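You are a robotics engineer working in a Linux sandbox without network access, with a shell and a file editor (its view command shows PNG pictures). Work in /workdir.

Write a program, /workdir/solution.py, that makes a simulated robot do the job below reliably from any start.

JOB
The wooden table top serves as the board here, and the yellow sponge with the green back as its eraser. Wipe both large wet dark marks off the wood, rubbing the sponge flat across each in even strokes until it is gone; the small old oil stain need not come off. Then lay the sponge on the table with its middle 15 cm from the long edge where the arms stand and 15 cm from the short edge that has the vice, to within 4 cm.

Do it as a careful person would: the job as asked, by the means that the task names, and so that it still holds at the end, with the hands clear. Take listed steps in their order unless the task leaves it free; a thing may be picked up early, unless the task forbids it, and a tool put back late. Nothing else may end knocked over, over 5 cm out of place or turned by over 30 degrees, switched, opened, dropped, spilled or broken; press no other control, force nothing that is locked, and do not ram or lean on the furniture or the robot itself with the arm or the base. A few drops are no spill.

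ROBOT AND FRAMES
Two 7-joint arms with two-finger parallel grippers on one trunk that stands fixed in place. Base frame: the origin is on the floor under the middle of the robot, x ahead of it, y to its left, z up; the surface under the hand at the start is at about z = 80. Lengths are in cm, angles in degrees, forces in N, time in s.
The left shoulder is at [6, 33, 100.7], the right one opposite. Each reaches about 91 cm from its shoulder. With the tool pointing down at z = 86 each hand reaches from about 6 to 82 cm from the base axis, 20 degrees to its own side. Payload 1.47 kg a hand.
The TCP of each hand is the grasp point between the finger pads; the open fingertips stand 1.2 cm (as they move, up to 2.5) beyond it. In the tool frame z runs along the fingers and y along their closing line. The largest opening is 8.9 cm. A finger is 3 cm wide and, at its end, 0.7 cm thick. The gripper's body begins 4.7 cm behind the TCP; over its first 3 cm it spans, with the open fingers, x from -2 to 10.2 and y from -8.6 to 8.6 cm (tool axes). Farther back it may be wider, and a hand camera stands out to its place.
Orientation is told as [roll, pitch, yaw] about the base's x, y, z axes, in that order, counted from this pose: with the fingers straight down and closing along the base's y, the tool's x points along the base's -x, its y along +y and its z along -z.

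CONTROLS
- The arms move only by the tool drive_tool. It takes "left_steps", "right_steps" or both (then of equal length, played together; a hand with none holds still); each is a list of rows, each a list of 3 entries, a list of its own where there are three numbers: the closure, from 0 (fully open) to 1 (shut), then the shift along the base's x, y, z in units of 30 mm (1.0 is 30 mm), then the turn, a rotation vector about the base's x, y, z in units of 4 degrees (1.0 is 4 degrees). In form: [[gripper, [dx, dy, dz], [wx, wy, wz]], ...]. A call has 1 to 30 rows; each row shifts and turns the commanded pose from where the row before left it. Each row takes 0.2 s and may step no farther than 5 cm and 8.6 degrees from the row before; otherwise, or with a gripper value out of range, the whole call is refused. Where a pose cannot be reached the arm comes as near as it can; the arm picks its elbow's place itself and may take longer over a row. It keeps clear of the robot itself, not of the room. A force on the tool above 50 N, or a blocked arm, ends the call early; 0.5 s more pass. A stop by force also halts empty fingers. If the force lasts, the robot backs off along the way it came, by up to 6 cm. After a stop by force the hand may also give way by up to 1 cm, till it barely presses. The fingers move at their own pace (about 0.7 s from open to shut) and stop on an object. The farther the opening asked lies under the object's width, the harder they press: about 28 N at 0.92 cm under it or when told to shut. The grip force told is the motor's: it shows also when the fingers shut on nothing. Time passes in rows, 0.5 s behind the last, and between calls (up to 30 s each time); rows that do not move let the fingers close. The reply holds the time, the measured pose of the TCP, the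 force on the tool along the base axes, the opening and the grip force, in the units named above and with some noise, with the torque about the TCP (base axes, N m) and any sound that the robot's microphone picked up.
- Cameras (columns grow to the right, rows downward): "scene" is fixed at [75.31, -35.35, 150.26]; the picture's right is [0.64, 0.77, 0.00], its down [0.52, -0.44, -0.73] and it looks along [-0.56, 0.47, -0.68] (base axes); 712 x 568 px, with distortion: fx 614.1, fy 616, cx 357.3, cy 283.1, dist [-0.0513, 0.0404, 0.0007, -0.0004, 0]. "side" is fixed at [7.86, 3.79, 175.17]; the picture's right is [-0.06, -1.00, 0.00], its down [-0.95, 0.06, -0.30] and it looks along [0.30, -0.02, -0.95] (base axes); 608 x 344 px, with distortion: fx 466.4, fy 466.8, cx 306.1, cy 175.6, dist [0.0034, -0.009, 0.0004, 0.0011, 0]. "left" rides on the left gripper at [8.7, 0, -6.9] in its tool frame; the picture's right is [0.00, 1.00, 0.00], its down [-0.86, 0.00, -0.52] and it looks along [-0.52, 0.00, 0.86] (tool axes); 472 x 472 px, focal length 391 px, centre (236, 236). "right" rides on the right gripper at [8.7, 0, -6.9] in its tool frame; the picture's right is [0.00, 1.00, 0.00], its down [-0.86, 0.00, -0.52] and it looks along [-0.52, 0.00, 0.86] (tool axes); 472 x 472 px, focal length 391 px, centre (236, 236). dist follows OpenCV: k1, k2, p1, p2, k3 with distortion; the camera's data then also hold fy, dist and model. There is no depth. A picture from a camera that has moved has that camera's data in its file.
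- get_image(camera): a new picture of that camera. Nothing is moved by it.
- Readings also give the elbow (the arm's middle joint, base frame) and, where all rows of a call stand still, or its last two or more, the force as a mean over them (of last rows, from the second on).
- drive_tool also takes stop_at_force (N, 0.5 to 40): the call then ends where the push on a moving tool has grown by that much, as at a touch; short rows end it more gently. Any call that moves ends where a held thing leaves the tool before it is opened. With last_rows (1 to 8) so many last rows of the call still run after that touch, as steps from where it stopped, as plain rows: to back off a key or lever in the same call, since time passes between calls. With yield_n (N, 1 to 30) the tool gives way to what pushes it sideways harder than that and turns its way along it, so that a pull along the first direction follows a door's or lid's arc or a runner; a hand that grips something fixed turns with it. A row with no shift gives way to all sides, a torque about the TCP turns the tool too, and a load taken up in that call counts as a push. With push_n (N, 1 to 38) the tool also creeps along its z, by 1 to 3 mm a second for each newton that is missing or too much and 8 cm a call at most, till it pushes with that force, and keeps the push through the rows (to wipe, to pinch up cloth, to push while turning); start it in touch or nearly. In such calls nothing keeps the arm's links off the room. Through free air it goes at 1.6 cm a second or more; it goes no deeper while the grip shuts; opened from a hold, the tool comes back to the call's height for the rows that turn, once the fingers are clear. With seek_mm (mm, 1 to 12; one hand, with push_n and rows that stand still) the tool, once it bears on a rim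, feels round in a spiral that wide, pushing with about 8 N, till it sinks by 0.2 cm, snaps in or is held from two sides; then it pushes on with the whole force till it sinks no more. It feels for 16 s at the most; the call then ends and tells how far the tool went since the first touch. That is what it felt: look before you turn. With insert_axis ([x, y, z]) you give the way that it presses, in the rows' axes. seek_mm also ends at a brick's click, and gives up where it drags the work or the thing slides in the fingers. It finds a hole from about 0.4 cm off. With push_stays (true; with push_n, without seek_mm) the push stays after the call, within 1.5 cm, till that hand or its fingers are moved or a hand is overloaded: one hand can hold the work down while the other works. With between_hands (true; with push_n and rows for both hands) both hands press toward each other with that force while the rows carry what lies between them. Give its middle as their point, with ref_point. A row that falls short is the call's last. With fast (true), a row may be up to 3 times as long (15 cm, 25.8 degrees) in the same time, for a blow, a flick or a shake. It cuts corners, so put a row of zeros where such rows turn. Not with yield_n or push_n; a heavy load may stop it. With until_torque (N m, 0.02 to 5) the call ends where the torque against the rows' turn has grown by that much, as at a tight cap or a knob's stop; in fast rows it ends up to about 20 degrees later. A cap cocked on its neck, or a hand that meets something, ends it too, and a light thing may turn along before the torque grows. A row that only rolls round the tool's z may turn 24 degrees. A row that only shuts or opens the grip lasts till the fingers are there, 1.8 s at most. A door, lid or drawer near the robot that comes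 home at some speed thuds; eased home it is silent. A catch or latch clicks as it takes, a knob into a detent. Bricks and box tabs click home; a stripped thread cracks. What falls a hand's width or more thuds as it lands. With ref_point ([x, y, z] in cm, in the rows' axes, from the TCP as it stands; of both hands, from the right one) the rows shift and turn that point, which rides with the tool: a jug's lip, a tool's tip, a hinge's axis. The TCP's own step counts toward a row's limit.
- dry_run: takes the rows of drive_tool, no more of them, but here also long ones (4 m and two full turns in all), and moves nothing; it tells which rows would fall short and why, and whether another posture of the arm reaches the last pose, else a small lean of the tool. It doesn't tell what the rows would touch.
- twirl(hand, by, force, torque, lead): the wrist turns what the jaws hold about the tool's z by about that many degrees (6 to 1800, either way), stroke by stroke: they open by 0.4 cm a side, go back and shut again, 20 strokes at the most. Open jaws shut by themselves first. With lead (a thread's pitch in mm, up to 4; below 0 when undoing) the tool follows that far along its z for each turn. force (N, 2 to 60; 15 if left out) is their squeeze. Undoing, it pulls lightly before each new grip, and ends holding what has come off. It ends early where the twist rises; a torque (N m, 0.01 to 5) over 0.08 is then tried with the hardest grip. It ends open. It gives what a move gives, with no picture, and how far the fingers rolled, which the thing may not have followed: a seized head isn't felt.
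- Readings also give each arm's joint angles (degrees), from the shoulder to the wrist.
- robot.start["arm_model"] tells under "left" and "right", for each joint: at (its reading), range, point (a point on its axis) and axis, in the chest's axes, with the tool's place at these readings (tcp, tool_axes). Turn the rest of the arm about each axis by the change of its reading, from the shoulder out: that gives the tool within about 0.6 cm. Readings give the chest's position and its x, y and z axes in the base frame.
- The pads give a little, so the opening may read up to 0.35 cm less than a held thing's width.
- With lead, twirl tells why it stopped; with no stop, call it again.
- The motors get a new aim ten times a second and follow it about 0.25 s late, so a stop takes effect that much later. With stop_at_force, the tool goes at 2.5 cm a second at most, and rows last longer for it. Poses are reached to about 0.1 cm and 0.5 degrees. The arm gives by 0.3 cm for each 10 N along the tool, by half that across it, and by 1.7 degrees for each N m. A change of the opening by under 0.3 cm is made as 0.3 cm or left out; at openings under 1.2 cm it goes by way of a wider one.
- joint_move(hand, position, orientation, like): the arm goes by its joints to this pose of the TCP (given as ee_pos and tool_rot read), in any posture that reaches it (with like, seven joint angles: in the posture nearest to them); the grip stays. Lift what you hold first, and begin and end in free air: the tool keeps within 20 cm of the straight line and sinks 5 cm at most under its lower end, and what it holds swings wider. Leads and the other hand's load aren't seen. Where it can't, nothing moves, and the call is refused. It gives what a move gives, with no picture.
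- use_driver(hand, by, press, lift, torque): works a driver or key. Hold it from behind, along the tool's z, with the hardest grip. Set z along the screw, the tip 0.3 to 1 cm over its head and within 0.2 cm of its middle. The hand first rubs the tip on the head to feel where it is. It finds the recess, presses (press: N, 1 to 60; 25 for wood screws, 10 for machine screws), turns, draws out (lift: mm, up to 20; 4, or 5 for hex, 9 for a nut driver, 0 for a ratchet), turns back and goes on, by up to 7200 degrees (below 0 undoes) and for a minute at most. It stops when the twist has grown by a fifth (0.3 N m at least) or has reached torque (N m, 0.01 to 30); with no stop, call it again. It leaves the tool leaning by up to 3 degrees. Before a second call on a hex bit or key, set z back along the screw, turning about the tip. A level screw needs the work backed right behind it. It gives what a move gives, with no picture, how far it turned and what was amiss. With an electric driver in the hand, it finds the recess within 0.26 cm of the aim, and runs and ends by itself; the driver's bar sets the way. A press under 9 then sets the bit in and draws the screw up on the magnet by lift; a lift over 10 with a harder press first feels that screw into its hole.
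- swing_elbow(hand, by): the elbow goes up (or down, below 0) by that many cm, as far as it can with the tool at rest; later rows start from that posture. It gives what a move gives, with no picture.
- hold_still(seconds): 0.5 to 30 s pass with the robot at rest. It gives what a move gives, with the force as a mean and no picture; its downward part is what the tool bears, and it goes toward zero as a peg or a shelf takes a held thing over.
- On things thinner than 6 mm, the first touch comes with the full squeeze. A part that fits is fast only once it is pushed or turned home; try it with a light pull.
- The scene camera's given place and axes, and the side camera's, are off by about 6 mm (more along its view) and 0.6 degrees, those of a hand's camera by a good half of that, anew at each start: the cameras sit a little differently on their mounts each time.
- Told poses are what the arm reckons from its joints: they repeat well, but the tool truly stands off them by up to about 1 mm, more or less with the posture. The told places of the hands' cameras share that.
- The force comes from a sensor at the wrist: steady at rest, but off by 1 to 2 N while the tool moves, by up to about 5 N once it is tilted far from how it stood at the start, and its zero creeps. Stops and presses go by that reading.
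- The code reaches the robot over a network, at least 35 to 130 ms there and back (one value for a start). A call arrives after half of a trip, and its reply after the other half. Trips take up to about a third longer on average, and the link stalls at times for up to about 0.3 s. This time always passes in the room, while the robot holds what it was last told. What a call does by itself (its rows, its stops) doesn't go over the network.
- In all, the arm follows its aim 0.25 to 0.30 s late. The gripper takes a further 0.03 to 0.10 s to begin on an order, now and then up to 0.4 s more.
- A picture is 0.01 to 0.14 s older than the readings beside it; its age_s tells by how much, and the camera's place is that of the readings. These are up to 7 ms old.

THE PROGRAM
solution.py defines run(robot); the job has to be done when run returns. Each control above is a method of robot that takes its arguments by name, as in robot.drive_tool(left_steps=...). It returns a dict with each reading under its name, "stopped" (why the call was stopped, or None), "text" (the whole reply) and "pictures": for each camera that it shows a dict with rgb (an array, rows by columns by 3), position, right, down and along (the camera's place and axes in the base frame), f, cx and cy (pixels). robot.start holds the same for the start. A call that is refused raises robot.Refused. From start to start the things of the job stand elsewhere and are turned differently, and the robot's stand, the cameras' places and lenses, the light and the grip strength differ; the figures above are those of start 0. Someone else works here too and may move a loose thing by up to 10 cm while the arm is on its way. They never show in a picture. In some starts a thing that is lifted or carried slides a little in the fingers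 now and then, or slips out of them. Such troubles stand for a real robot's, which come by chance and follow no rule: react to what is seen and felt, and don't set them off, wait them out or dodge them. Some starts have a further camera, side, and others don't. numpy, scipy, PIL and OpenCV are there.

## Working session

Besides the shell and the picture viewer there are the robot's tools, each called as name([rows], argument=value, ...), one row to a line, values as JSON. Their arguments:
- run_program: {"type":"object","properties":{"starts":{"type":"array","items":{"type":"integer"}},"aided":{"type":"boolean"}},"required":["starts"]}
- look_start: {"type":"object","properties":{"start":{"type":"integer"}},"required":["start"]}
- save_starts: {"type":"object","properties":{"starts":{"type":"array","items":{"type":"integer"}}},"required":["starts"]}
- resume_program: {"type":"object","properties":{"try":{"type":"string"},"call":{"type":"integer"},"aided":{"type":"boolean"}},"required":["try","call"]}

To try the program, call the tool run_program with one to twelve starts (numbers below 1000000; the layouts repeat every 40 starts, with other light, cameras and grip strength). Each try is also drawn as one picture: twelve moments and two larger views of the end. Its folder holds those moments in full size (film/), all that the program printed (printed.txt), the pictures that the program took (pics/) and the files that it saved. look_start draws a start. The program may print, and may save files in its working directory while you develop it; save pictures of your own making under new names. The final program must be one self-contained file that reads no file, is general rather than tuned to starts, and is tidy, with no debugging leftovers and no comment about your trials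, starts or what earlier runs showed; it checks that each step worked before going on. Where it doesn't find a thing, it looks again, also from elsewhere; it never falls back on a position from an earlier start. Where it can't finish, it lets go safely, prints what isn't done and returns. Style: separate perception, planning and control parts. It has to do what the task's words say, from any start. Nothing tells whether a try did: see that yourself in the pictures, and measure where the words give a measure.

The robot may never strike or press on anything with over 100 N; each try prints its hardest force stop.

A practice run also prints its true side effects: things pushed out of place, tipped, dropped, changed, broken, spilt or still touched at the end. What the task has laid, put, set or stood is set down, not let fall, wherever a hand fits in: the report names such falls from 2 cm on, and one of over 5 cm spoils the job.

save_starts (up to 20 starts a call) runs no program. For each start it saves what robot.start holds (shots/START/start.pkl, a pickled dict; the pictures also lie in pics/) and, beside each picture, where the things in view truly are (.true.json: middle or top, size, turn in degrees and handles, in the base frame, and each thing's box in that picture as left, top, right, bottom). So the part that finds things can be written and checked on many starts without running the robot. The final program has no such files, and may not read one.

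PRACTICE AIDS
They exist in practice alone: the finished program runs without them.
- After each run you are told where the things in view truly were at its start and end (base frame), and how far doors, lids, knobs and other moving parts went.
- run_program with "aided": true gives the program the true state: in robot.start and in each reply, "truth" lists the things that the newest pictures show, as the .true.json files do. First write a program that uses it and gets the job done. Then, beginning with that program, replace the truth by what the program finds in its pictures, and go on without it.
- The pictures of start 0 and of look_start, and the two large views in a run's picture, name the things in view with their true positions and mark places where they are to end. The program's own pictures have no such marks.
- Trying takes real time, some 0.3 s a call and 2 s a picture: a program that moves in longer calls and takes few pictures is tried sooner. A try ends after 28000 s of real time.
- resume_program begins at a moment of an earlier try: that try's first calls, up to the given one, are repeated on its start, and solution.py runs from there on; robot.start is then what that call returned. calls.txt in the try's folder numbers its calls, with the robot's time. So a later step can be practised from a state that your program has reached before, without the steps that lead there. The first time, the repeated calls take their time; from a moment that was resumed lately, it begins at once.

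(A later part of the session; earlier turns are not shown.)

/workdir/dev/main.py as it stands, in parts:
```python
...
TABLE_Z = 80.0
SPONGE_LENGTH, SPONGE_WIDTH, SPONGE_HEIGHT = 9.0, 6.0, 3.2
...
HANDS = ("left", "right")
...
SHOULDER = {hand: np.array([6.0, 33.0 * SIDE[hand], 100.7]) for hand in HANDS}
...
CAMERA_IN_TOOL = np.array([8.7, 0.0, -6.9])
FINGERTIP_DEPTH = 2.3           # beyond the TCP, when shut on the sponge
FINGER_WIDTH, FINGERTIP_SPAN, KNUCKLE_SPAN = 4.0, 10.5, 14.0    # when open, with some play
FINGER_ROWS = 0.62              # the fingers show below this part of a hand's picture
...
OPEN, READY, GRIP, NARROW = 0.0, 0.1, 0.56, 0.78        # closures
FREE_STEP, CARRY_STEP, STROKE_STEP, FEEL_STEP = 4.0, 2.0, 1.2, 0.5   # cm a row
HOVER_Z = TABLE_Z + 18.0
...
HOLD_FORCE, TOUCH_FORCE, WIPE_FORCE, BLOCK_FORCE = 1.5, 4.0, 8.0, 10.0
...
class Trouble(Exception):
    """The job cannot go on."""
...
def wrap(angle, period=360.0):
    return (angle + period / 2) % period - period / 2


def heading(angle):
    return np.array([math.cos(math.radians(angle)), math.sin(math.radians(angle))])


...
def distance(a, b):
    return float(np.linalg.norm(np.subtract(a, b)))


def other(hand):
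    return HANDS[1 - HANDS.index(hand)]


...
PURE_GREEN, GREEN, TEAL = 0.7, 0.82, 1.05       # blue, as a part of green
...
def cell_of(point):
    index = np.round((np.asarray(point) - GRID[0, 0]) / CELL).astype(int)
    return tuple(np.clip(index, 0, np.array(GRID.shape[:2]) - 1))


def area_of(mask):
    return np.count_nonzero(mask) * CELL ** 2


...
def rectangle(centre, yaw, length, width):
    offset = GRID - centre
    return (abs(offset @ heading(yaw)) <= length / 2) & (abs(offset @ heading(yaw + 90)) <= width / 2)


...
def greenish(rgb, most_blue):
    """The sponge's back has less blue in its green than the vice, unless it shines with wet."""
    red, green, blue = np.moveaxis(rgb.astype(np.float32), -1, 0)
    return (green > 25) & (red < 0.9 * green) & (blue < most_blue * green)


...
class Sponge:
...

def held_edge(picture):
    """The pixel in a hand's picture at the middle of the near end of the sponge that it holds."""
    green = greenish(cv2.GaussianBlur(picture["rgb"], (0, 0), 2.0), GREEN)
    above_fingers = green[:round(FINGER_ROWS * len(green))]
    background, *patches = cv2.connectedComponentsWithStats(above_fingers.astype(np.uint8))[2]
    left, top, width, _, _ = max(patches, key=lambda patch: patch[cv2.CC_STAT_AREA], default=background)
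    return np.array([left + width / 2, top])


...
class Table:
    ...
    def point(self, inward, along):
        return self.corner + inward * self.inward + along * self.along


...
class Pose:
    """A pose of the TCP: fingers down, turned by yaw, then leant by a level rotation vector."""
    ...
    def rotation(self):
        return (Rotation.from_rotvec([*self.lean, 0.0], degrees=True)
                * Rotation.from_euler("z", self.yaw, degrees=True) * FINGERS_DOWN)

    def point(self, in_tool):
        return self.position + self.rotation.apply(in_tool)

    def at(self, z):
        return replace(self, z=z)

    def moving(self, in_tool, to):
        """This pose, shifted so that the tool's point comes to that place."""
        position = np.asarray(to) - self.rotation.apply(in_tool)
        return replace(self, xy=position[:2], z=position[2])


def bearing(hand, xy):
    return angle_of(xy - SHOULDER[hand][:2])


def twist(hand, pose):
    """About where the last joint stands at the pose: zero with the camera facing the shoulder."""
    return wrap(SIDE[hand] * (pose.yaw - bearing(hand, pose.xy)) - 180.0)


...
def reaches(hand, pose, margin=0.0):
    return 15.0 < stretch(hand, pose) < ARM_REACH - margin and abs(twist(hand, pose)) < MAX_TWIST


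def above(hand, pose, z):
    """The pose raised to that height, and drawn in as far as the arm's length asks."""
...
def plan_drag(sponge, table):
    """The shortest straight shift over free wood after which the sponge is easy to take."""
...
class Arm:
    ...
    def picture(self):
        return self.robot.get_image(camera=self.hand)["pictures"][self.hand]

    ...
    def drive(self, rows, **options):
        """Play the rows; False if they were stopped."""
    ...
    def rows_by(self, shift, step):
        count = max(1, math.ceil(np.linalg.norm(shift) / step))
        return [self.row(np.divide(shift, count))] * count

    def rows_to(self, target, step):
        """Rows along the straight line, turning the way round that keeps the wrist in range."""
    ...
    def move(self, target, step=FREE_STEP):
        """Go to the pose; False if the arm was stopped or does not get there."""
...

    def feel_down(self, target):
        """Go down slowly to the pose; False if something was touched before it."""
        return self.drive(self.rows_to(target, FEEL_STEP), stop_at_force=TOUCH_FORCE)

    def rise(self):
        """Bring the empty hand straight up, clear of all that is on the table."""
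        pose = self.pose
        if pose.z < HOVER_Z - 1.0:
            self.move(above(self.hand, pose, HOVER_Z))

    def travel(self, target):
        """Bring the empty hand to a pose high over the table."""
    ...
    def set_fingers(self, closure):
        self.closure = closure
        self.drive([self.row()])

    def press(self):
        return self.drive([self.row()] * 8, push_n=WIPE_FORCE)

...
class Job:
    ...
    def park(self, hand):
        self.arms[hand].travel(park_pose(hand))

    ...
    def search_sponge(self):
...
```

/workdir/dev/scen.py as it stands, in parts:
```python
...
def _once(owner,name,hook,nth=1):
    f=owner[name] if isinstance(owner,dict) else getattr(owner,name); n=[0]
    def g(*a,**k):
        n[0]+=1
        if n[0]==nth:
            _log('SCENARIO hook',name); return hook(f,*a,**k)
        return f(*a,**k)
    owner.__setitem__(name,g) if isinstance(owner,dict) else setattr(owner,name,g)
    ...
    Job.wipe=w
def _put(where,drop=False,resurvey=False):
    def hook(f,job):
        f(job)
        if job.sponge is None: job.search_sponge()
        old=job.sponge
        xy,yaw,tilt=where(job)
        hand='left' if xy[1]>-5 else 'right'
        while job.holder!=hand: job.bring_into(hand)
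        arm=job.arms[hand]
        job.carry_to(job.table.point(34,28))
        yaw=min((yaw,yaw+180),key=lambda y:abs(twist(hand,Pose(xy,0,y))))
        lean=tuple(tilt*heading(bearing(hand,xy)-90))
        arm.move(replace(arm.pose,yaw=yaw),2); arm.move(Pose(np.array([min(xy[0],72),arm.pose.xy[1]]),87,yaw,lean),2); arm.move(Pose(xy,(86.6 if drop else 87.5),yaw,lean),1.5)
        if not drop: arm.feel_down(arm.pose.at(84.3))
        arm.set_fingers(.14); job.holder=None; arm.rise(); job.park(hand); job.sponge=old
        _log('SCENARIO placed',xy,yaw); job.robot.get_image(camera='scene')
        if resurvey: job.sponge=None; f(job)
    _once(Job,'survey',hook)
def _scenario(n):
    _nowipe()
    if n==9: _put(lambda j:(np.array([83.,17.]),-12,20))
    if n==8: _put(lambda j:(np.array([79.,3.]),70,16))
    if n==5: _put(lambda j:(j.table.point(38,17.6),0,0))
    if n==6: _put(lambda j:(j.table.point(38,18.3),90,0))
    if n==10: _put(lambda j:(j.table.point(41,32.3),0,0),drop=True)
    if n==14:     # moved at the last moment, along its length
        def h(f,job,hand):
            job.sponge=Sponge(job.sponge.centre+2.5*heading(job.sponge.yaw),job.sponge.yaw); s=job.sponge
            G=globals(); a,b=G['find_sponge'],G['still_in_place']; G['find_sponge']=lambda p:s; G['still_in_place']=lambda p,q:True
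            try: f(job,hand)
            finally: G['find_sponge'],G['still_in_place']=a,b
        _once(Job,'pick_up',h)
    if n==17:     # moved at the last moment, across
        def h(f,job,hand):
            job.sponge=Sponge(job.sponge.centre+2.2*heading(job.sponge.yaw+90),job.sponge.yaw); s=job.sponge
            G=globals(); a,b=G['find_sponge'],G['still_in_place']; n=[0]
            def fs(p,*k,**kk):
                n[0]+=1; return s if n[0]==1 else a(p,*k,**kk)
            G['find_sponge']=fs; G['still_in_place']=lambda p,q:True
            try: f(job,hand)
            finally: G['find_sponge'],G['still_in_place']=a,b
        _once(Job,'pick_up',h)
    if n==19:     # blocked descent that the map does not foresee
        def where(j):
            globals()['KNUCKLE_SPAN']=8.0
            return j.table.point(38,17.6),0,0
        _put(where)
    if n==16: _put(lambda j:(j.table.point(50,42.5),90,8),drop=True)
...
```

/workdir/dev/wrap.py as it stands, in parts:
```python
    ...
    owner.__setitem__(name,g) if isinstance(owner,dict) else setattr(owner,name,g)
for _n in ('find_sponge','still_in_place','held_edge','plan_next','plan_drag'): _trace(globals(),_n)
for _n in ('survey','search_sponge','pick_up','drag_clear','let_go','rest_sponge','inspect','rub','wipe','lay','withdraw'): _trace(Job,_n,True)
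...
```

```bash
cd /workdir; diff dev/main_v2.py dev/main.py | head -330; ls runs/009_start9 runs/009_start9/pics
```

```text
32c32
< FINGER_WIDTH = 3.0
---
> FINGER_WIDTH, FINGERTIP_SPAN, KNUCKLE_SPAN = 4.0, 10.5, 14.0    # when open, with some play
38c38
< OPEN, READY, GRIP = 0.0, 0.1, 0.56                      # closures
---
> OPEN, READY, GRIP, NARROW = 0.0, 0.1, 0.56, 0.78        # closures
42,44c42,47
< CARRY_LIFT = 3.6
< TOUCH_FORCE, WIPE_FORCE, HOLD_FORCE = 4.0, 8.0, 1.5
< MAX_SLIDE = 35.0                # pixels in the hand's picture, about a centimetre
---
> GRASP_Z = TABLE_Z + 1.1 + FINGERTIP_DEPTH
> CARRY_Z = GRASP_Z + 3.6
> DRAG_DENT = 0.8                                         # of the fingertips in the sponge's back
> TURNING_ROOM, PASSING_ROOM = 13.0, 7.0                  # between the TCP and bulky things
> HOLD_FORCE, TOUCH_FORCE, WIPE_FORCE, BLOCK_FORCE = 1.5, 4.0, 8.0, 10.0
> MAX_SLIDE, MAX_OFF_CENTRE = 35.0, 70.0                  # pixels; about 40 make a centimetre
83a87
> PURE_GREEN, GREEN, TEAL = 0.7, 0.82, 1.05       # blue, as a part of green
149c153,154
< def sponge_green(rgb):
---
> def greenish(rgb, most_blue):
>     """The sponge's back has less blue in its green than the vice, unless it shines with wet."""
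151c156
<     return (green > 25) & (red < 0.9 * green) & (blue < 0.82 * green)
---
>     return (green > 25) & (red < 0.9 * green) & (blue < most_blue * green)
180,185c185,186
<         self.green = self.seen & sponge_green(self.rgb)
<         self.teal = self.seen & ~self.green & (red < 0.92 * green) & (blue < 1.05 * green)
< 
<     def sponge_colours(self):
<         """Masks that may hold the sponge's back. Wet, it has a sheen as teal as the vice."""
<         return self.green, self.green | self.teal
---
>         self.green = self.seen & greenish(self.rgb, GREEN)
>         self.teal = self.seen & greenish(self.rgb, TEAL) & ~self.green
195a197,199
>     def shifted(self, by):
>         return Sponge(self.centre + by, self.yaw)
> 
205,206c209,210
<     for colour in view.sponge_colours():
<         for blob in blobs(thick_parts(colour, 1.0), 30.0):
---
>     for most_blue in (PURE_GREEN, GREEN, TEAL):
>         for blob in blobs(thick_parts(view.seen & greenish(view.rgb, most_blue), 1.0), 30.0):
224,226c228,229
<     outline = sponge.outline()
<     return any(overlap(colour & grown(outline, 4.0), outline & view.seen) > 0.75
<                for colour in view.sponge_colours())
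---
>     outline = sponge.outline() & view.seen
>     return area_of((view.green | view.teal) & outline) > 0.75 * area_of(outline)
231c234
<     green = sponge_green(cv2.GaussianBlur(picture["rgb"], (0, 0), 2.0))
---
>     green = greenish(cv2.GaussianBlur(picture["rgb"], (0, 0), 2.0), GREEN)
291c294
<     bulky: np.ndarray       # mask of those that are large enough to stand in a hand's way
---
>     room: np.ndarray        # distance to those that are large enough to stand in a hand's way
322c325
<                  thick_parts(clutter, 6.0))
---
>                  clearance_from(thick_parts(clutter, 6.0)))
396,399d398
<     def upright(self):
<         return math.hypot(*self.lean) < 3.0
< 
<     @property
433,434c432,433
< def reaches(hand, pose):
<     return 15.0 < stretch(hand, pose) < ARM_REACH and abs(twist(hand, pose)) < MAX_TWIST
---
> def reaches(hand, pose, margin=0.0):
>     return 15.0 < stretch(hand, pose) < ARM_REACH - margin and abs(twist(hand, pose)) < MAX_TWIST
462,463c461,462
<     """The hand at about working height, with the sponge's length across the strokes."""
<     return Pose(np.asarray(xy), TABLE_Z + 7.0, angle_of(table.inward) + 180.0)
---
>     """The hand carrying the sponge over the place, with the sponge's length across the strokes."""
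>     return Pose(np.asarray(xy), CARRY_Z, angle_of(table.inward) + 180.0)
470,478c469,486
< def plan_grasp(hand, sponge, table, upright_only=False):
<     """The best pose for taking the sponge by its long sides, or None if there is none.
< 
<     The hand leans only where it could not reach otherwise, and stays higher where a finger
<     comes down over another thing.
<     """
<     under_fingers = rectangle(sponge.centre, sponge.yaw, FINGER_WIDTH + 1.0, SPONGE_WIDTH + 4.5)
<     tip_height = 1.8 if area_of(table.clutter & under_fingers) > 0.3 else 1.1
<     room = clearance_from(table.bulky)
---
> def plan_grasp(hand, sponge, table, margin=0.0):
>     """The pose for taking the sponge by its long sides, or None if reach or room is lacking."""
>     for span, things in ((FINGERTIP_SPAN, table.clutter), (KNUCKLE_SPAN, table.room == 0)):
>         below = rectangle(sponge.centre, sponge.yaw, FINGER_WIDTH + 2 * margin, span + 2 * margin)
>         if area_of(things & below) > 0.3:
>             return None
> 
>     def awkwardness(pose):
>         camera_room = table.room[cell_of(pose.point(CAMERA_IN_TOOL)[:2])]
>         return abs(twist(hand, pose)) + 60.0 * max(0.0, 5.0 - camera_room)
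> 
>     poses = [Pose(sponge.centre, GRASP_Z, sponge.yaw + turn) for turn in (0.0, 180.0)]
>     return min((pose for pose in poses if reaches(hand, pose, margin)), key=awkwardness, default=None)
> 
> 
> def plan_touch(sponge):
>     """The hand and the pose that set the fingertips on the sponge's back, leaning only to reach."""
>     hand = min(HANDS, key=lambda hand: distance(sponge.centre, SHOULDER[hand][:2]))
480,490c488,508
<     options = []
<     for tilt, yaw in itertools.product((0,) if upright_only else (0, 7, 14, 21, 28),
<                                        (sponge.yaw, sponge.yaw + 180.0)):
<         pose = Pose(sponge.centre, 0.0, yaw, tuple(tilt * heading(outward - 90.0)))
<         end_dip, side_dip = abs(pose.rotation.as_matrix()[2, :2]) * [FINGER_WIDTH / 2, SPONGE_WIDTH / 2]
<         pose = pose.moving([0.0, 0.0, FINGERTIP_DEPTH],
<                            [*sponge.centre, TABLE_Z + max(tip_height, 0.6 + end_dip + side_dip)])
<         if side_dip < 0.8 and reaches(hand, pose):
<             crowding = max(0.0, 5.0 - room[cell_of(pose.point(CAMERA_IN_TOOL)[:2])])
<             options.append((100.0 * tilt + 60.0 * crowding + abs(twist(hand, pose)), pose))
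<     return min(options, key=lambda option: option[0])[1] if options else None
---
>     for tilt in range(0, 41, 5):
>         pose = Pose(sponge.centre, 0.0, outward + 180.0, tuple(tilt * heading(outward - 90.0)))
>         pose = pose.moving([0.0, 0.0, FINGERTIP_DEPTH], [*sponge.centre, TABLE_Z + SPONGE_HEIGHT])
>         if reaches(hand, pose.at(pose.z + 3.0)):
>             return hand, pose
>     raise Trouble("the sponge is out of reach")
> 
> 
> def plan_drag(sponge, table):
>     """The shortest straight shift over free wood after which the sponge is easy to take."""
>     touching = area_of(table.clutter & sponge.outline())
>     ways = [heading(angle) for angle in range(0, 360, 20)]
>     for length in np.arange(1.5, 25.0, 1.5):
>         ways = [way for way in ways
>                 if area_of(table.clutter & sponge.shifted(length * way).outline()) < touching + 0.5]
>         for way in ways:
>             there = sponge.shifted(length * way)
>             if (length >= 3.0 and table.free[cell_of(there.centre)]
>                     and any(plan_grasp(hand, there, table, margin=2.0) for hand in HANDS)):
>                 return length * way
>     raise Trouble("there is no free way to draw the sponge to where it can be taken")
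519c537
<     first = [holder] if holder else [hand for hand in HANDS if plan_grasp(hand, sponge, table, True)]
---
>     first = [holder] if holder else [hand for hand in HANDS if plan_grasp(hand, sponge, table)]
534,538d551
< def nearest_cell(mask, xy):
<     points = GRID[mask]
<     return points[np.argmin(np.linalg.norm(points - xy, axis=1))] if len(points) else None
< 
< 
540c553
<     """A bare, dry place that both hands reach with ease."""
---
>     """The nearest bare, dry place that both hands reach with ease."""
544,545c557,558
<     point = nearest_cell(easy & ~grown(taken, 7.5) & ~grown(table.bulky, 14.0), near)
<     if point is None:
---
>     points = GRID[easy & ~grown(taken, 8.0) & (table.room > TURNING_ROOM)]
>     if len(points) == 0:
547c560
<     return point
---
>     return points[np.argmin(np.linalg.norm(points - near, axis=1))]
550,552c563,573
< def turning_point(table, near):
<     """The nearest place where the hand can turn without swinging into something bulky."""
<     return nearest_cell((table.free | table.clutter) & ~grown(table.bulky, 13.0), near)
---
> def turning_point(table, start, end):
>     """The first place on the way where the hand has room to turn and a clear run to the end."""
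>     def is_clear(a, b):
>         room = [table.room[cell_of(point)] for point in np.linspace(a, b, 30)]
>         return min(room) > min(room[0], room[-1], PASSING_ROOM) - 0.5
> 
>     coarse = np.s_[::10, ::10]
>     points = [start] if table.room[cell_of(start)] > TURNING_ROOM else []
>     points += sorted(GRID[coarse][table.room[coarse] > TURNING_ROOM],
>                      key=lambda point: 2 * distance(start, point) + distance(point, end))
>     return next((point for point in points if is_clear(start, point) and is_clear(point, end)), start)
586a608,611
>     @property
>     def blocked(self):
>         return np.linalg.norm(self.reading("force")) > BLOCK_FORCE
> 
602a628,631
>     def rows_by(self, shift, step):
>         count = max(1, math.ceil(np.linalg.norm(shift) / step))
>         return [self.row(np.divide(shift, count))] * count
> 
628c657
<             if not self.drive(self.rows_to(target, step)):
---
>             if not self.drive(self.rows_to(target, step)) or self.blocked:
659,660c688
<         count = max(1, math.ceil(np.linalg.norm(shift) / STROKE_STEP))
<         return self.drive([self.row([*shift / count, 0.0])] * count, push_n=WIPE_FORCE)
---
>         return self.drive(self.rows_by([*shift, 0.0], STROKE_STEP), push_n=WIPE_FORCE)
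671,673c699,700
<         self.holder = None          # the hand that has it,
<         self.grasp = None           # the pose in which that hand took it,
<         self.edge = None            # and where its end then was in the hand's picture
---
>         self.holder = None          # the hand that has it
>         self.edge = None            # where its end was in that hand's picture when it was taken
734a762,780
>     def drag_clear(self):
>         """Draw the sponge by its back to where it can be taken, unless it has just been moved."""
>         expected = self.sponge.centre
>         self.search_sponge()
>         if distance(self.sponge.centre, expected) > 1.5:
>             return
>         shift = plan_drag(self.sponge, self.table)
>         hand, touch = plan_touch(self.sponge)
>         arm = self.arms[hand]
>         self.park(other(hand))
>         arm.closure = NARROW
>         arm.travel(above(hand, touch, HOVER_Z))
>         arrived = (arm.move(above(hand, touch, TABLE_Z + 12.0), CARRY_STEP)
>                    and arm.feel_down(touch.at(touch.z + 1.0)))
>         if arrived and not arm.feel_down(touch.at(touch.z - 1.5)):
>             arm.drive(arm.rows_by([0.0, 0.0, -DRAG_DENT], FEEL_STEP) + arm.rows_by([*shift, 0.0], FEEL_STEP))
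>             self.sponge = self.sponge.shifted(shift)
>         arm.rise()
> 
749,753c795,797
<         arrived = (arm.move(above(hand, grasp, HOVER_Z - 3.0))
<                    and arm.move(above(hand, grasp, TABLE_Z + 11.0), CARRY_STEP)
<                    and still_in_place(arm.picture(), sponge)
<                    and arm.feel_down(grasp) and still_in_place(arm.picture(), sponge))
<         if not arrived:
---
>         if not (arm.move(above(hand, grasp, HOVER_Z - 3.0))
>                 and arm.move(above(hand, grasp, TABLE_Z + 11.0), CARRY_STEP)
>                 and still_in_place(arm.picture(), sponge)):
754a799,801
>         if not arm.feel_down(grasp):
>             arm.rise()
>             return self.drag_clear()
756c803,807
<         self.holder, self.grasp, self.edge = hand, grasp, held_edge(arm.picture())
---
>         picture = arm.picture()
>         self.holder, self.edge = hand, held_edge(picture)
>         column, row, _ = project(picture, grasp.point([SPONGE_LENGTH / 2, 0.0, 0.4]))
>         if distance(self.edge, (column, row)) > MAX_OFF_CENTRE:
>             return self.let_go()
766,767c817,818
<         arrived = arm.move(pose.at(self.grasp.z + CARRY_LIFT), CARRY_STEP)
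<         if not arm.gripping or not arrived and arm.reply["stopped"]:
---
>         arrived = arm.move(pose.at(CARRY_Z), CARRY_STEP)
>         if not arm.gripping or not arrived and (arm.reply["stopped"] or arm.blocked):
774c825
<         """Carry the sponge low over the table to the place, as level as it was taken."""
---
>         """Carry the sponge low and level over the table to the place."""
776,783c827,828
<         clear = turning_point(self.table, start.xy)
<         if clear is not None and distance(clear, start.xy) > 1.0:
<             self.move_sponge(replace(start, xy=clear))
<         if self.grasp.upright:
<             return self.move_sponge(work_pose(self.table, xy))
<         swing = bearing(self.holder, xy) - bearing(self.holder, self.grasp.xy)
<         lean = math.hypot(*self.grasp.lean) * heading(angle_of(self.grasp.lean) + swing)
<         self.move_sponge(Pose(xy, start.z, self.grasp.yaw + swing, tuple(lean)))
---
>         self.move_sponge(replace(start, xy=turning_point(self.table, start.xy, xy)))
>         self.move_sponge(work_pose(self.table, xy))
788,789c833,834
<         arm.feel_down(arm.pose.at(self.grasp.z + 0.4))
<         return arm.pose.z < self.grasp.z + 1.4
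---
>         arm.feel_down(arm.pose.at(GRASP_Z + 0.4))
>         return arm.pose.z < GRASP_Z + 1.4
794c839
<         if arm.gripping:
---
>         if arm.gripping and arm.pose.z > GRASP_Z + 1.0:
796c841
<         arm.set_fingers(READY)
---
>         arm.set_fingers(OPEN)
811,814c856,857
<     def take(self, hand):
<         """Go one step toward having the sponge flat in that hand; True once it is there."""
<         if self.holder == hand and self.grasp.upright:
<             return True
---
>     def bring_into(self, hand):
>         """Go one step toward having the sponge in that hand."""
816,822c859,863
<             self.rest_sponge()
<             return False
<         for upright_only, picker in itertools.product((True, False), (hand, other(hand))):
<             if plan_grasp(picker, self.sponge, self.table, upright_only):
<                 self.pick_up(picker)
<                 return False
<         raise Trouble("the sponge is out of reach")
---
>             return self.rest_sponge()
>         for picker in (hand, other(hand)):
>             if plan_grasp(picker, self.sponge, self.table):
>                 return self.pick_up(picker)
>         self.drag_clear()
870,872c911,913
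<                 if not self.take(hand):
<                     continue
<                 if mark is None:
---
>                 if self.holder != hand:
>                     self.bring_into(hand)
>                 elif mark is None:
880c921
<         raise Trouble("the sponge could not be kept in hand")
---
>         raise Trouble("the sponge could not be taken and kept in hand")
runs/009_start9:
calls.txt
film
film.png
log.txt
pics
printed.txt
solution.py

runs/009_start9/pics:
000_left.json
000_left.png
000_right.json
000_right.png
000_scene.json
000_scene.png
000_side.json
000_side.png
004_right.json
004_right.png
007_right.json
007_right.png
011_left.json
011_left.png
013_left.json
013_left.png
016_left.json
016_left.png
018_left.json
018_left.png
022_left.json
022_left.png
026_left.json
026_left.png
040_scene.json
040_scene.png
042_left.json
042_left.png
045_left.json
045_left.png
047_left.json
047_left.png
048_left.json
048_left.png
059_left.json
059_left.png
062_left.json
062_left.png
064_left.json
064_left.png
067_scene.json
067_scene.png
068_side.json
068_side.png
070_left.json
070_left.png
072_left.json
072_left.png
076_right.json
076_right.png
078_right.json
078_right.png
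082_left.json
082_left.png
084_left.json
084_left.png
087_left.json
087_left.png
089_left.json
089_left.png
093_right.json
093_right.png
095_right.json
095_right.png
097_right.json
097_right.png
099_right.json
099_right.png
103_left.json
103_left.png
105_left.json
105_left.png
108_left.json
108_left.png
110_scene.json
110_scene.png
```

```bash
cd /workdir; python3 -c "
from PIL import Image
import os
L=['009_start9/pics/048_left.png','009_start9/pics/059_left.png','009_start9/pics/062_left.png','009_start9/pics/064_left.png']
a=sorted(f for f in os.listdir('runs/009_start8/pics') if f.endswith('left.png'))
print(a)
L+=['009_start8/pics/'+f for f in a[8:16]]
im=Image.new('RGB',(4*400,3*400))
for i,f in enumerate(L): im.paste(Image.open('runs/'+f).resize((400,400)),((i%4)*400,(i//4)*400))
im.save('s.png')
"
```

```text
['000_left.png', '011_left.png', '013_left.png', '016_left.png', '018_left.png', '022_left.png', '026_left.png', '042_left.png', '045_left.png', '047_left.png', '059_left.png', '061_left.png', '064_left.png', '066_left.png', '077_left.png', '080_left.png', '085_left.png', '087_left.png', '097_left.png', '099_left.png', '101_left.png', '104_left.png', '118_left.png', '120_left.png', '122_left.png']
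```

View /workdir/s.png

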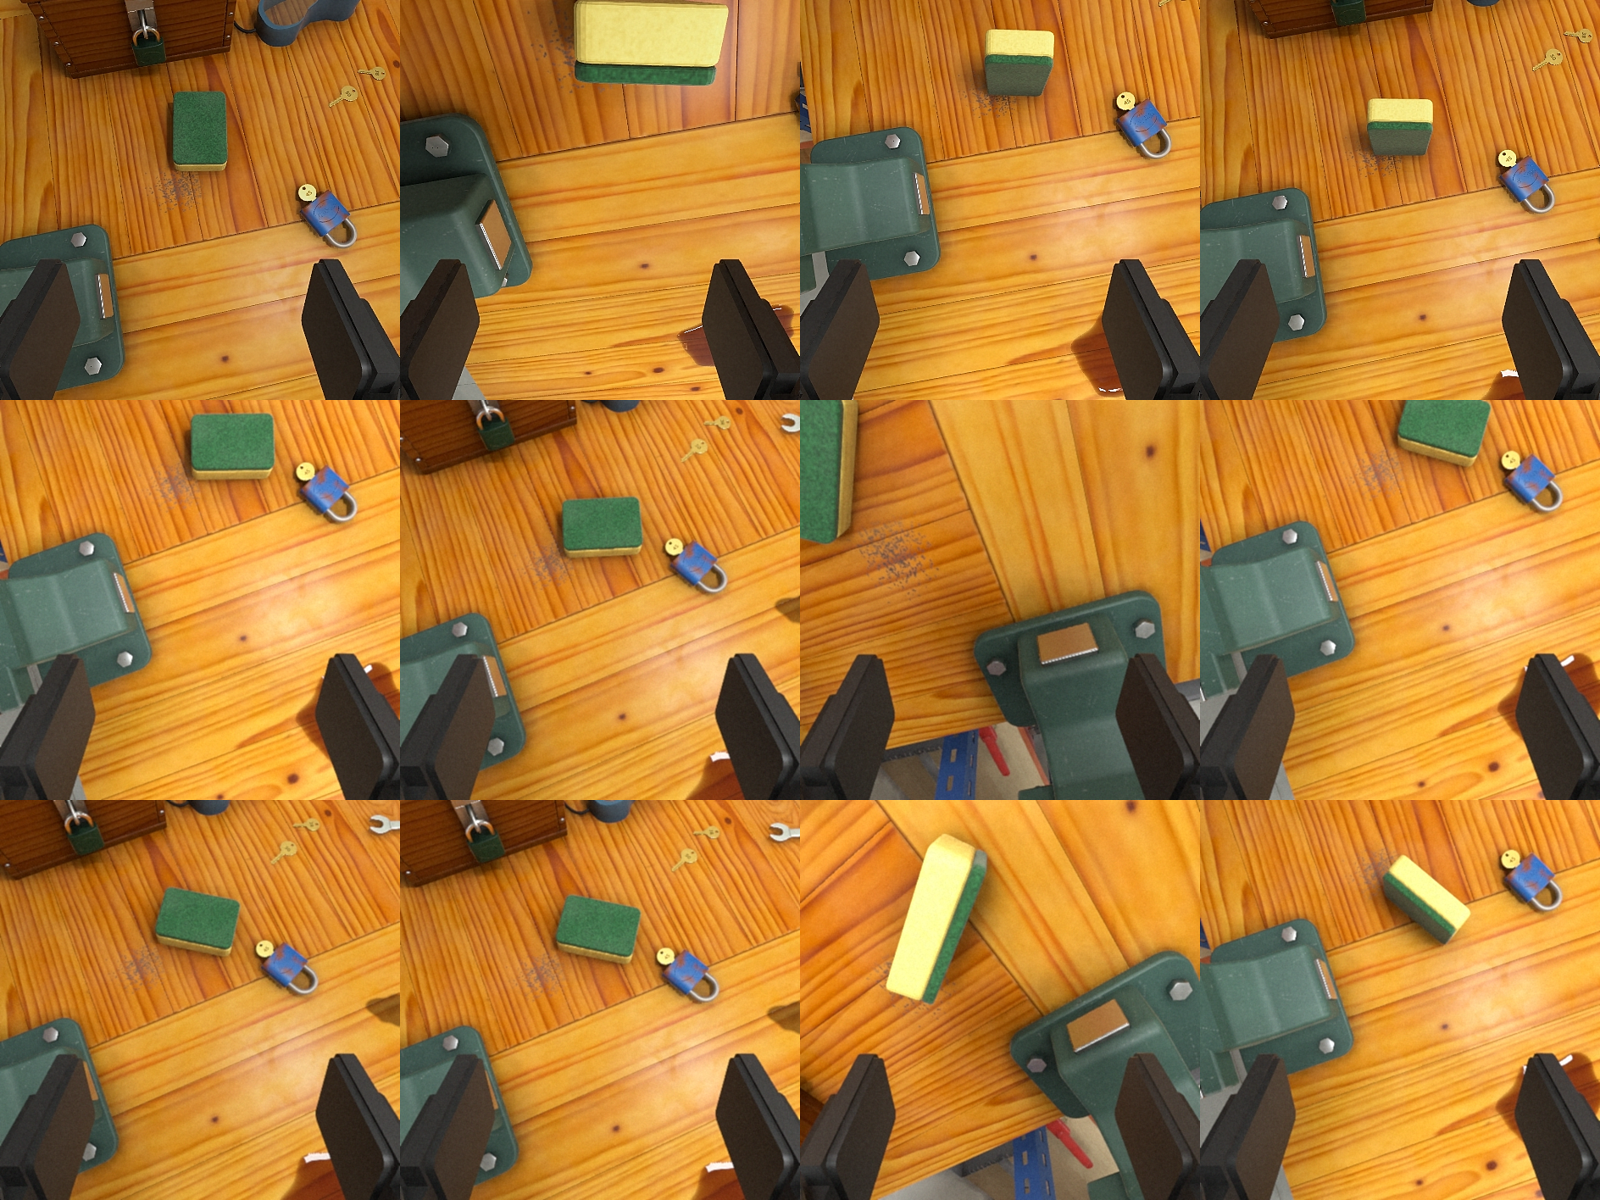

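```bash
cd /workdir; python3 -c "
from PIL import Image
import os
a=sorted(f for f in os.listdir('runs/009_start5/pics') if f.endswith('left.png') or f.endswith('scene.png'))
print(a)
L=['009_start5/pics/'+f for f in a[7:15]]
im=Image.new('RGB',(4*400,2*400))
for i,f in enumerate(L): im.paste(Image.open('runs/'+f).resize((400,400)),((i%4)*400,(i//4)*400))
im.save('s.png')
"
```

```text
['000_left.png', '000_scene.png', '011_left.png', '013_left.png', '016_left.png', '018_left.png', '022_left.png', '026_left.png', '040_scene.png', '042_left.png', '045_left.png', '047_left.png', '049_scene.png', '052_left.png', '054_left.png', '065_left.png', '067_left.png', '069_left.png', '072_left.png', '074_left.png', '076_left.png', '091_left.png', '093_left.png', '096_left.png', '098_left.png', '100_left.png', '103_left.png', '105_scene.png']
```

View /workdir/s.png

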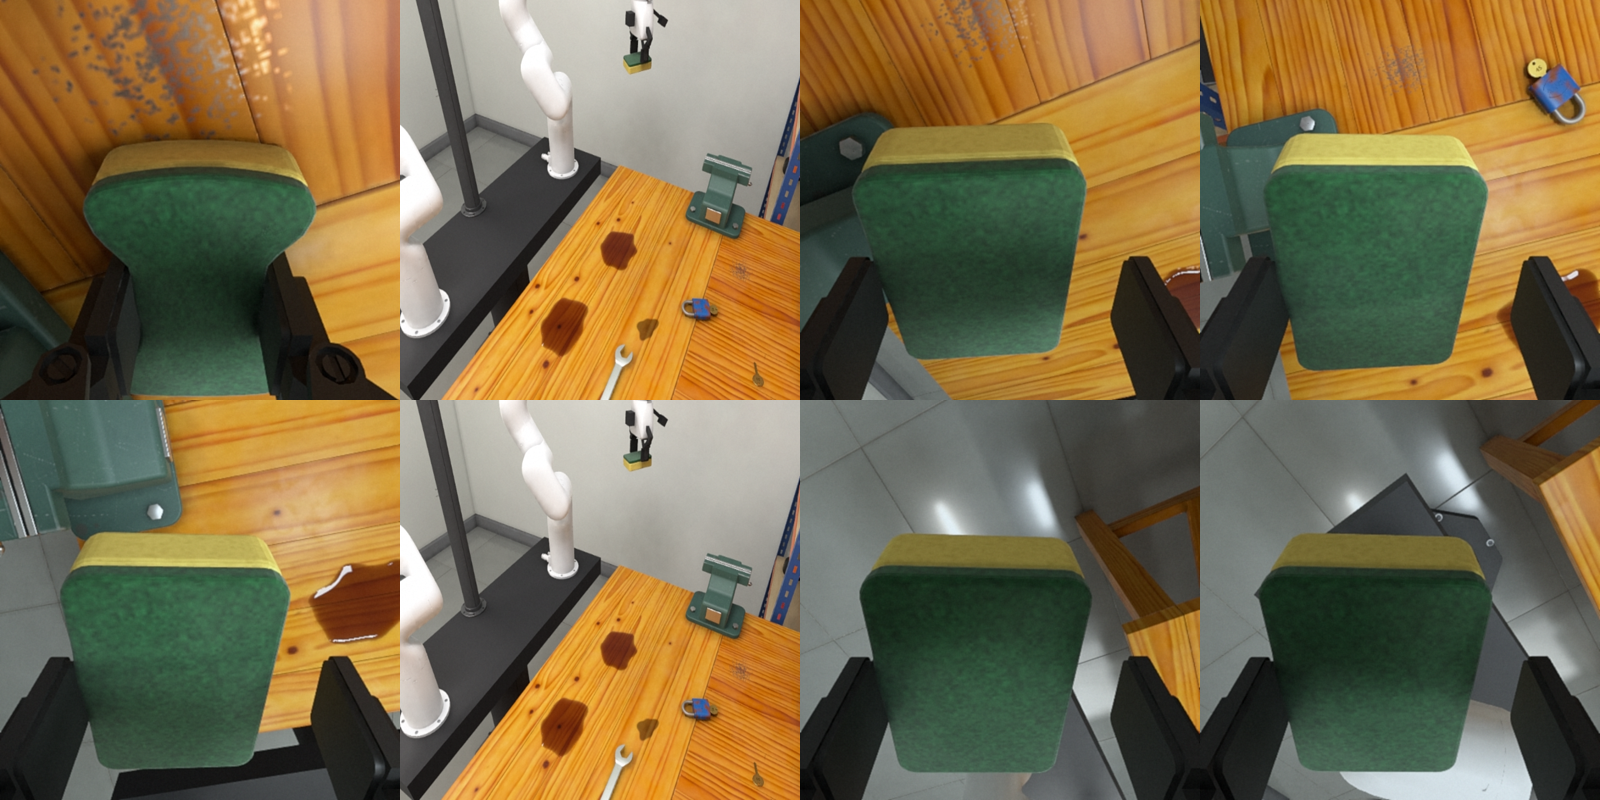

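```bash
cd /workdir; cp dev/main.py dev/main_v3.py; python3 - <<'EOF'
p='dev/main.py'; s=open(p).read()
def rep(a,b):
    global s
    assert s.count(a)==1,(s.count(a),a)
    s=s.replace(a,b)
rep('''GRASP_Z = TABLE_Z + 1.1 + FINGERTIP_DEPTH
CARRY_Z = GRASP_Z + 3.6
DRAG_DENT = 0.8                                         # of the fingertips in the sponge's back
''','''TIP_HEIGHT = 1.1                                        # over the table, when taking the sponge
GRASP_Z = TABLE_Z + TIP_HEIGHT + FINGERTIP_DEPTH
CARRY_Z = GRASP_Z + 3.6
''')
rep('''HOLD_FORCE, TOUCH_FORCE, WIPE_FORCE, BLOCK_FORCE = 1.5, 4.0, 8.0, 10.0
MAX_SLIDE, MAX_OFF_CENTRE = 35.0, 70.0                  # pixels; about 40 make a centimetre
''','''HOLD_FORCE, TOUCH_FORCE, DRAG_FORCE, WIPE_FORCE, BLOCK_FORCE = 1.5, 4.0, 6.0, 8.0, 10.0
MAX_SLIDE, MAX_OFF_CENTRE = 35.0, 70.0                  # pixels; about 45 make a centimetre
''')
rep('''def held_edge(picture):
    """The pixel in a hand's picture at the middle of the near end of the sponge that it holds."""
    green = greenish(cv2.GaussianBlur(picture["rgb"], (0, 0), 2.0), GREEN)
    above_fingers = green[:round(FINGER_ROWS * len(green))]
    background, *patches = cv2.connectedComponentsWithStats(above_fingers.astype(np.uint8))[2]
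    left, top, width, _, _ = max(patches, key=lambda patch: patch[cv2.CC_STAT_AREA], default=background)
    return np.array([left + width / 2, top])
''','''def green_box(picture):
    """Left, top and width in pixels of the largest green patch above the fingers."""
    green = greenish(cv2.GaussianBlur(picture["rgb"], (0, 0), 2.0), GREEN)
    above_fingers = green[:round(FINGER_ROWS * len(green))]
    patches = cv2.connectedComponentsWithStats(above_fingers.astype(np.uint8))[2][1:]
    return max(patches, key=lambda patch: patch[cv2.CC_STAT_AREA], default=np.zeros(5))[:3]


def held_edge(picture):
    """The pixel in a hand's picture at the middle of the near end of the sponge that it holds."""
    left, top, width = green_box(picture)
    return np.array([left + width / 2, top])


def sponge_at_fingers(picture):
    """Whether the sponge looks as wide in a hand's picture as it does between the fingers."""
    return green_box(picture)[2] > 0.5 * picture["rgb"].shape[1]
''')
rep('''def plan_grasp(hand, sponge, table, margin=0.0):
    """The pose for taking the sponge by its long sides, or None if reach or room is lacking."""
    for span, things in ((FINGERTIP_SPAN, table.clutter), (KNUCKLE_SPAN, table.room == 0)):
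        below = rectangle(sponge.centre, sponge.yaw, FINGER_WIDTH + 2 * margin, span + 2 * margin)
        if area_of(things & below) > 0.3:
            return None

    def awkwardness(pose):
        camera_room = table.room[cell_of(pose.point(CAMERA_IN_TOOL)[:2])]
        return abs(twist(hand, pose)) + 60.0 * max(0.0, 5.0 - camera_room)

    poses = [Pose(sponge.centre, GRASP_Z, sponge.yaw + turn) for turn in (0.0, 180.0)]
    return min((pose for pose in poses if reaches(hand, pose, margin)), key=awkwardness, default=None)


def plan_touch(sponge):
    """The hand and the pose that set the fingertips on the sponge's back, leaning only to reach."""
    hand = min(HANDS, key=lambda hand: distance(sponge.centre, SHOULDER[hand][:2]))
    outward = bearing(hand, sponge.centre)
    for tilt in range(0, 41, 5):
        pose = Pose(sponge.centre, 0.0, outward + 180.0, tuple(tilt * heading(outward - 90.0)))
        pose = pose.moving([0.0, 0.0, FINGERTIP_DEPTH], [*sponge.centre, TABLE_Z + SPONGE_HEIGHT])
        if reaches(hand, pose.at(pose.z + 3.0)):
            return hand, pose
    raise Trouble("the sponge is out of reach")
''','''def fingers_have_room(sponge, table, margin=0.0):
    """Whether the open fingers can come down on both long sides of the sponge."""
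    def below(span):
        return rectangle(sponge.centre, sponge.yaw, FINGER_WIDTH + 2 * margin, span + 2 * margin)

    return area_of(table.clutter & below(FINGERTIP_SPAN) | (table.room == 0) & below(KNUCKLE_SPAN)) < 0.3


def plan_grasp(hand, sponge, table, margin=0.0):
    """The upright pose for taking the sponge by its long sides; None if reach or room is lacking."""
    def awkwardness(pose):
        camera_room = table.room[cell_of(pose.point(CAMERA_IN_TOOL)[:2])]
        return abs(twist(hand, pose)) + 60.0 * max(0.0, 5.0 - camera_room)

    poses = [Pose(sponge.centre, GRASP_Z, sponge.yaw + turn) for turn in (0.0, 180.0)]
    poses = [pose for pose in poses if reaches(hand, pose, margin)]
    return min(poses, key=awkwardness) if poses and fingers_have_room(sponge, table, margin) else None


def plan_reach(sponge, tip_height):
    """A hand and its pose with the fingertips that high at the sponge, leaning only to reach it."""
    hand = min(HANDS, key=lambda hand: distance(sponge.centre, SHOULDER[hand][:2]))
    outward = bearing(hand, sponge.centre)
    yaw = outward + 180.0 + wrap(sponge.yaw - outward, 180.0)
    for tilt in range(0, 31, 2):
        pose = Pose(sponge.centre, 0.0, yaw, tuple(tilt * heading(outward - 90.0)))
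        dip = abs(pose.rotation.as_matrix()[2, :2]) @ [FINGER_WIDTH / 2, SPONGE_WIDTH / 2]
        pose = pose.moving([0.0, 0.0, FINGERTIP_DEPTH], [*sponge.centre, TABLE_Z + max(tip_height, dip)])
        if reaches(hand, pose):
            return hand, pose
    raise Trouble("the sponge is out of reach")
''')
rep('''    def at(self, z):
        return replace(self, z=z)
''','''    def at(self, z):
        return replace(self, z=z)

    def shifted(self, by):
        return replace(self, xy=self.xy + by)
''')
rep('''    def feel_down(self, target):
        """Go down slowly to the pose; False if something was touched before it."""
        return self.drive(self.rows_to(target, FEEL_STEP), stop_at_force=TOUCH_FORCE)
''','''    def feel_down(self, target, force=TOUCH_FORCE):
        """Go down slowly to the pose; False if something was touched before it."""
        return self.drive(self.rows_to(target, FEEL_STEP), stop_at_force=force)
''')
rep('''    def press(self):
''','''    def release(self):
        """Open and rise. A sponge that clings to a finger is put back and let go once more."""
        start = self.pose
        for _ in range(3):
            self.set_fingers(OPEN)
            self.move(above(self.hand, start, start.z + 4.0), CARRY_STEP)
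            if not sponge_at_fingers(self.picture()):
                return self.rise()
            self.feel_down(start)
            self.set_fingers(GRIP)
        self.set_fingers(OPEN)
        self.rise()

    def press(self):
''')
rep('''    def drag_clear(self):
        """Draw the sponge by its back to where it can be taken, unless it has just been moved."""
        expected = self.sponge.centre
        self.search_sponge()
        if distance(self.sponge.centre, expected) > 1.5:
            return
        shift = plan_drag(self.sponge, self.table)
        hand, touch = plan_touch(self.sponge)
        arm = self.arms[hand]
        self.park(other(hand))
        arm.closure = NARROW
        arm.travel(above(hand, touch, HOVER_Z))
        arrived = (arm.move(above(hand, touch, TABLE_Z + 12.0), CARRY_STEP)
                   and arm.feel_down(touch.at(touch.z + 1.0)))
        if arrived and not arm.feel_down(touch.at(touch.z - 1.5)):
            arm.drive(arm.rows_by([0.0, 0.0, -DRAG_DENT], FEEL_STEP) + arm.rows_by([*shift, 0.0], FEEL_STEP))
            self.sponge = self.sponge.shifted(shift)
        arm.rise()
''','''    def reach_down(self, closure, tip_height):
        """Bring the fingertips down at the sponge: the arm, or None if it touched something."""
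        hand, pose = plan_reach(self.sponge, tip_height)
        arm = self.arms[hand]
        self.park(other(hand))
        arm.closure = closure
        arm.travel(above(hand, pose, HOVER_Z))
        if arm.move(above(hand, pose, TABLE_Z + 11.0), CARRY_STEP) and arm.feel_down(pose):
            return arm
        return arm.rise()

    def drag_clear(self, blocked=False):
        """Draw the sponge over the wood to where it can be taken, unless it has just been moved.

        It is held by its sides if the fingers have room there, else by a light press on its back.
        """
        expected = self.sponge.centre
        self.search_sponge()
        if distance(self.sponge.centre, expected) > 1.5:
            return
        shift = plan_drag(self.sponge, self.table)
        if not blocked and fingers_have_room(self.sponge, self.table):
            arm = self.reach_down(READY, TIP_HEIGHT)
            if arm:
                arm.set_fingers(GRIP)
                arm.move(arm.pose.shifted(shift).at(arm.pose.z + 0.4), STROKE_STEP)
                arm.release()
                self.sponge = self.sponge.shifted(shift)
                return
        arm = self.reach_down(NARROW, SPONGE_HEIGHT + 1.0)
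        if arm:
            if not arm.feel_down(arm.pose.at(arm.pose.z - 2.5), DRAG_FORCE):
                arm.drive(arm.rows_by([*shift, 0.0], FEEL_STEP))
                self.sponge = self.sponge.shifted(shift)
            arm.rise()
''')
rep('''            return self.drag_clear()
        arm.set_fingers(GRIP)''','''            return self.drag_clear(blocked=True)
        arm.set_fingers(GRIP)''')
rep('''        arm.set_fingers(OPEN)
        pose = arm.pose
        self.holder, self.sponge = None, Sponge(pose.xy, pose.yaw)
        arm.rise()
''','''        self.holder, self.sponge = None, Sponge(arm.pose.xy, arm.pose.yaw)
        arm.release()
''')
open(p,'w').write(s)

p='dev/scen.py'; s=open(p).read()
rep("arm.set_fingers(.14); job.holder=None;","arm.set_fingers(.14 if n5[0] else .05); job.holder=None;")
rep("def _put(where","n5=[0]\ndef _put(where")
rep("    if n==5: _put(lambda j:(j.table.point(38,17.6),0,0))\n","""    if n==5: _put(lambda j:(np.array([83.,15.]),77,24))
    if n==2:      # the first opening is too small, so that the sponge clings
        def h(f,arm):
            g=arm.set_fingers; k=[0]
            def sf(c):
                k[0]+=1; g(.27 if k[0]==1 else c)
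            arm.set_fingers=sf
            try: f(arm)
            finally: del arm.set_fingers
        _once(Arm,'release',h)
    if n==4: _put(lambda j:(np.array([80.,8.]),30,18))
""")
open(p,'w').write(s)
p='dev/wrap.py'; s=open(p).read()
rep("'held_edge','plan_next','plan_drag'","'green_box','plan_next','plan_drag'")
open(p,'w').write(s)
EOF
cat dev/main.py dev/wrap.py dev/scen.py > solution.py; python3 -c "import ast;ast.parse(open('solution.py').read())"; python3 -m pyflakes dev/main.py 2>&1 | head
```

```text
python3.13: No module named pyflakes
```

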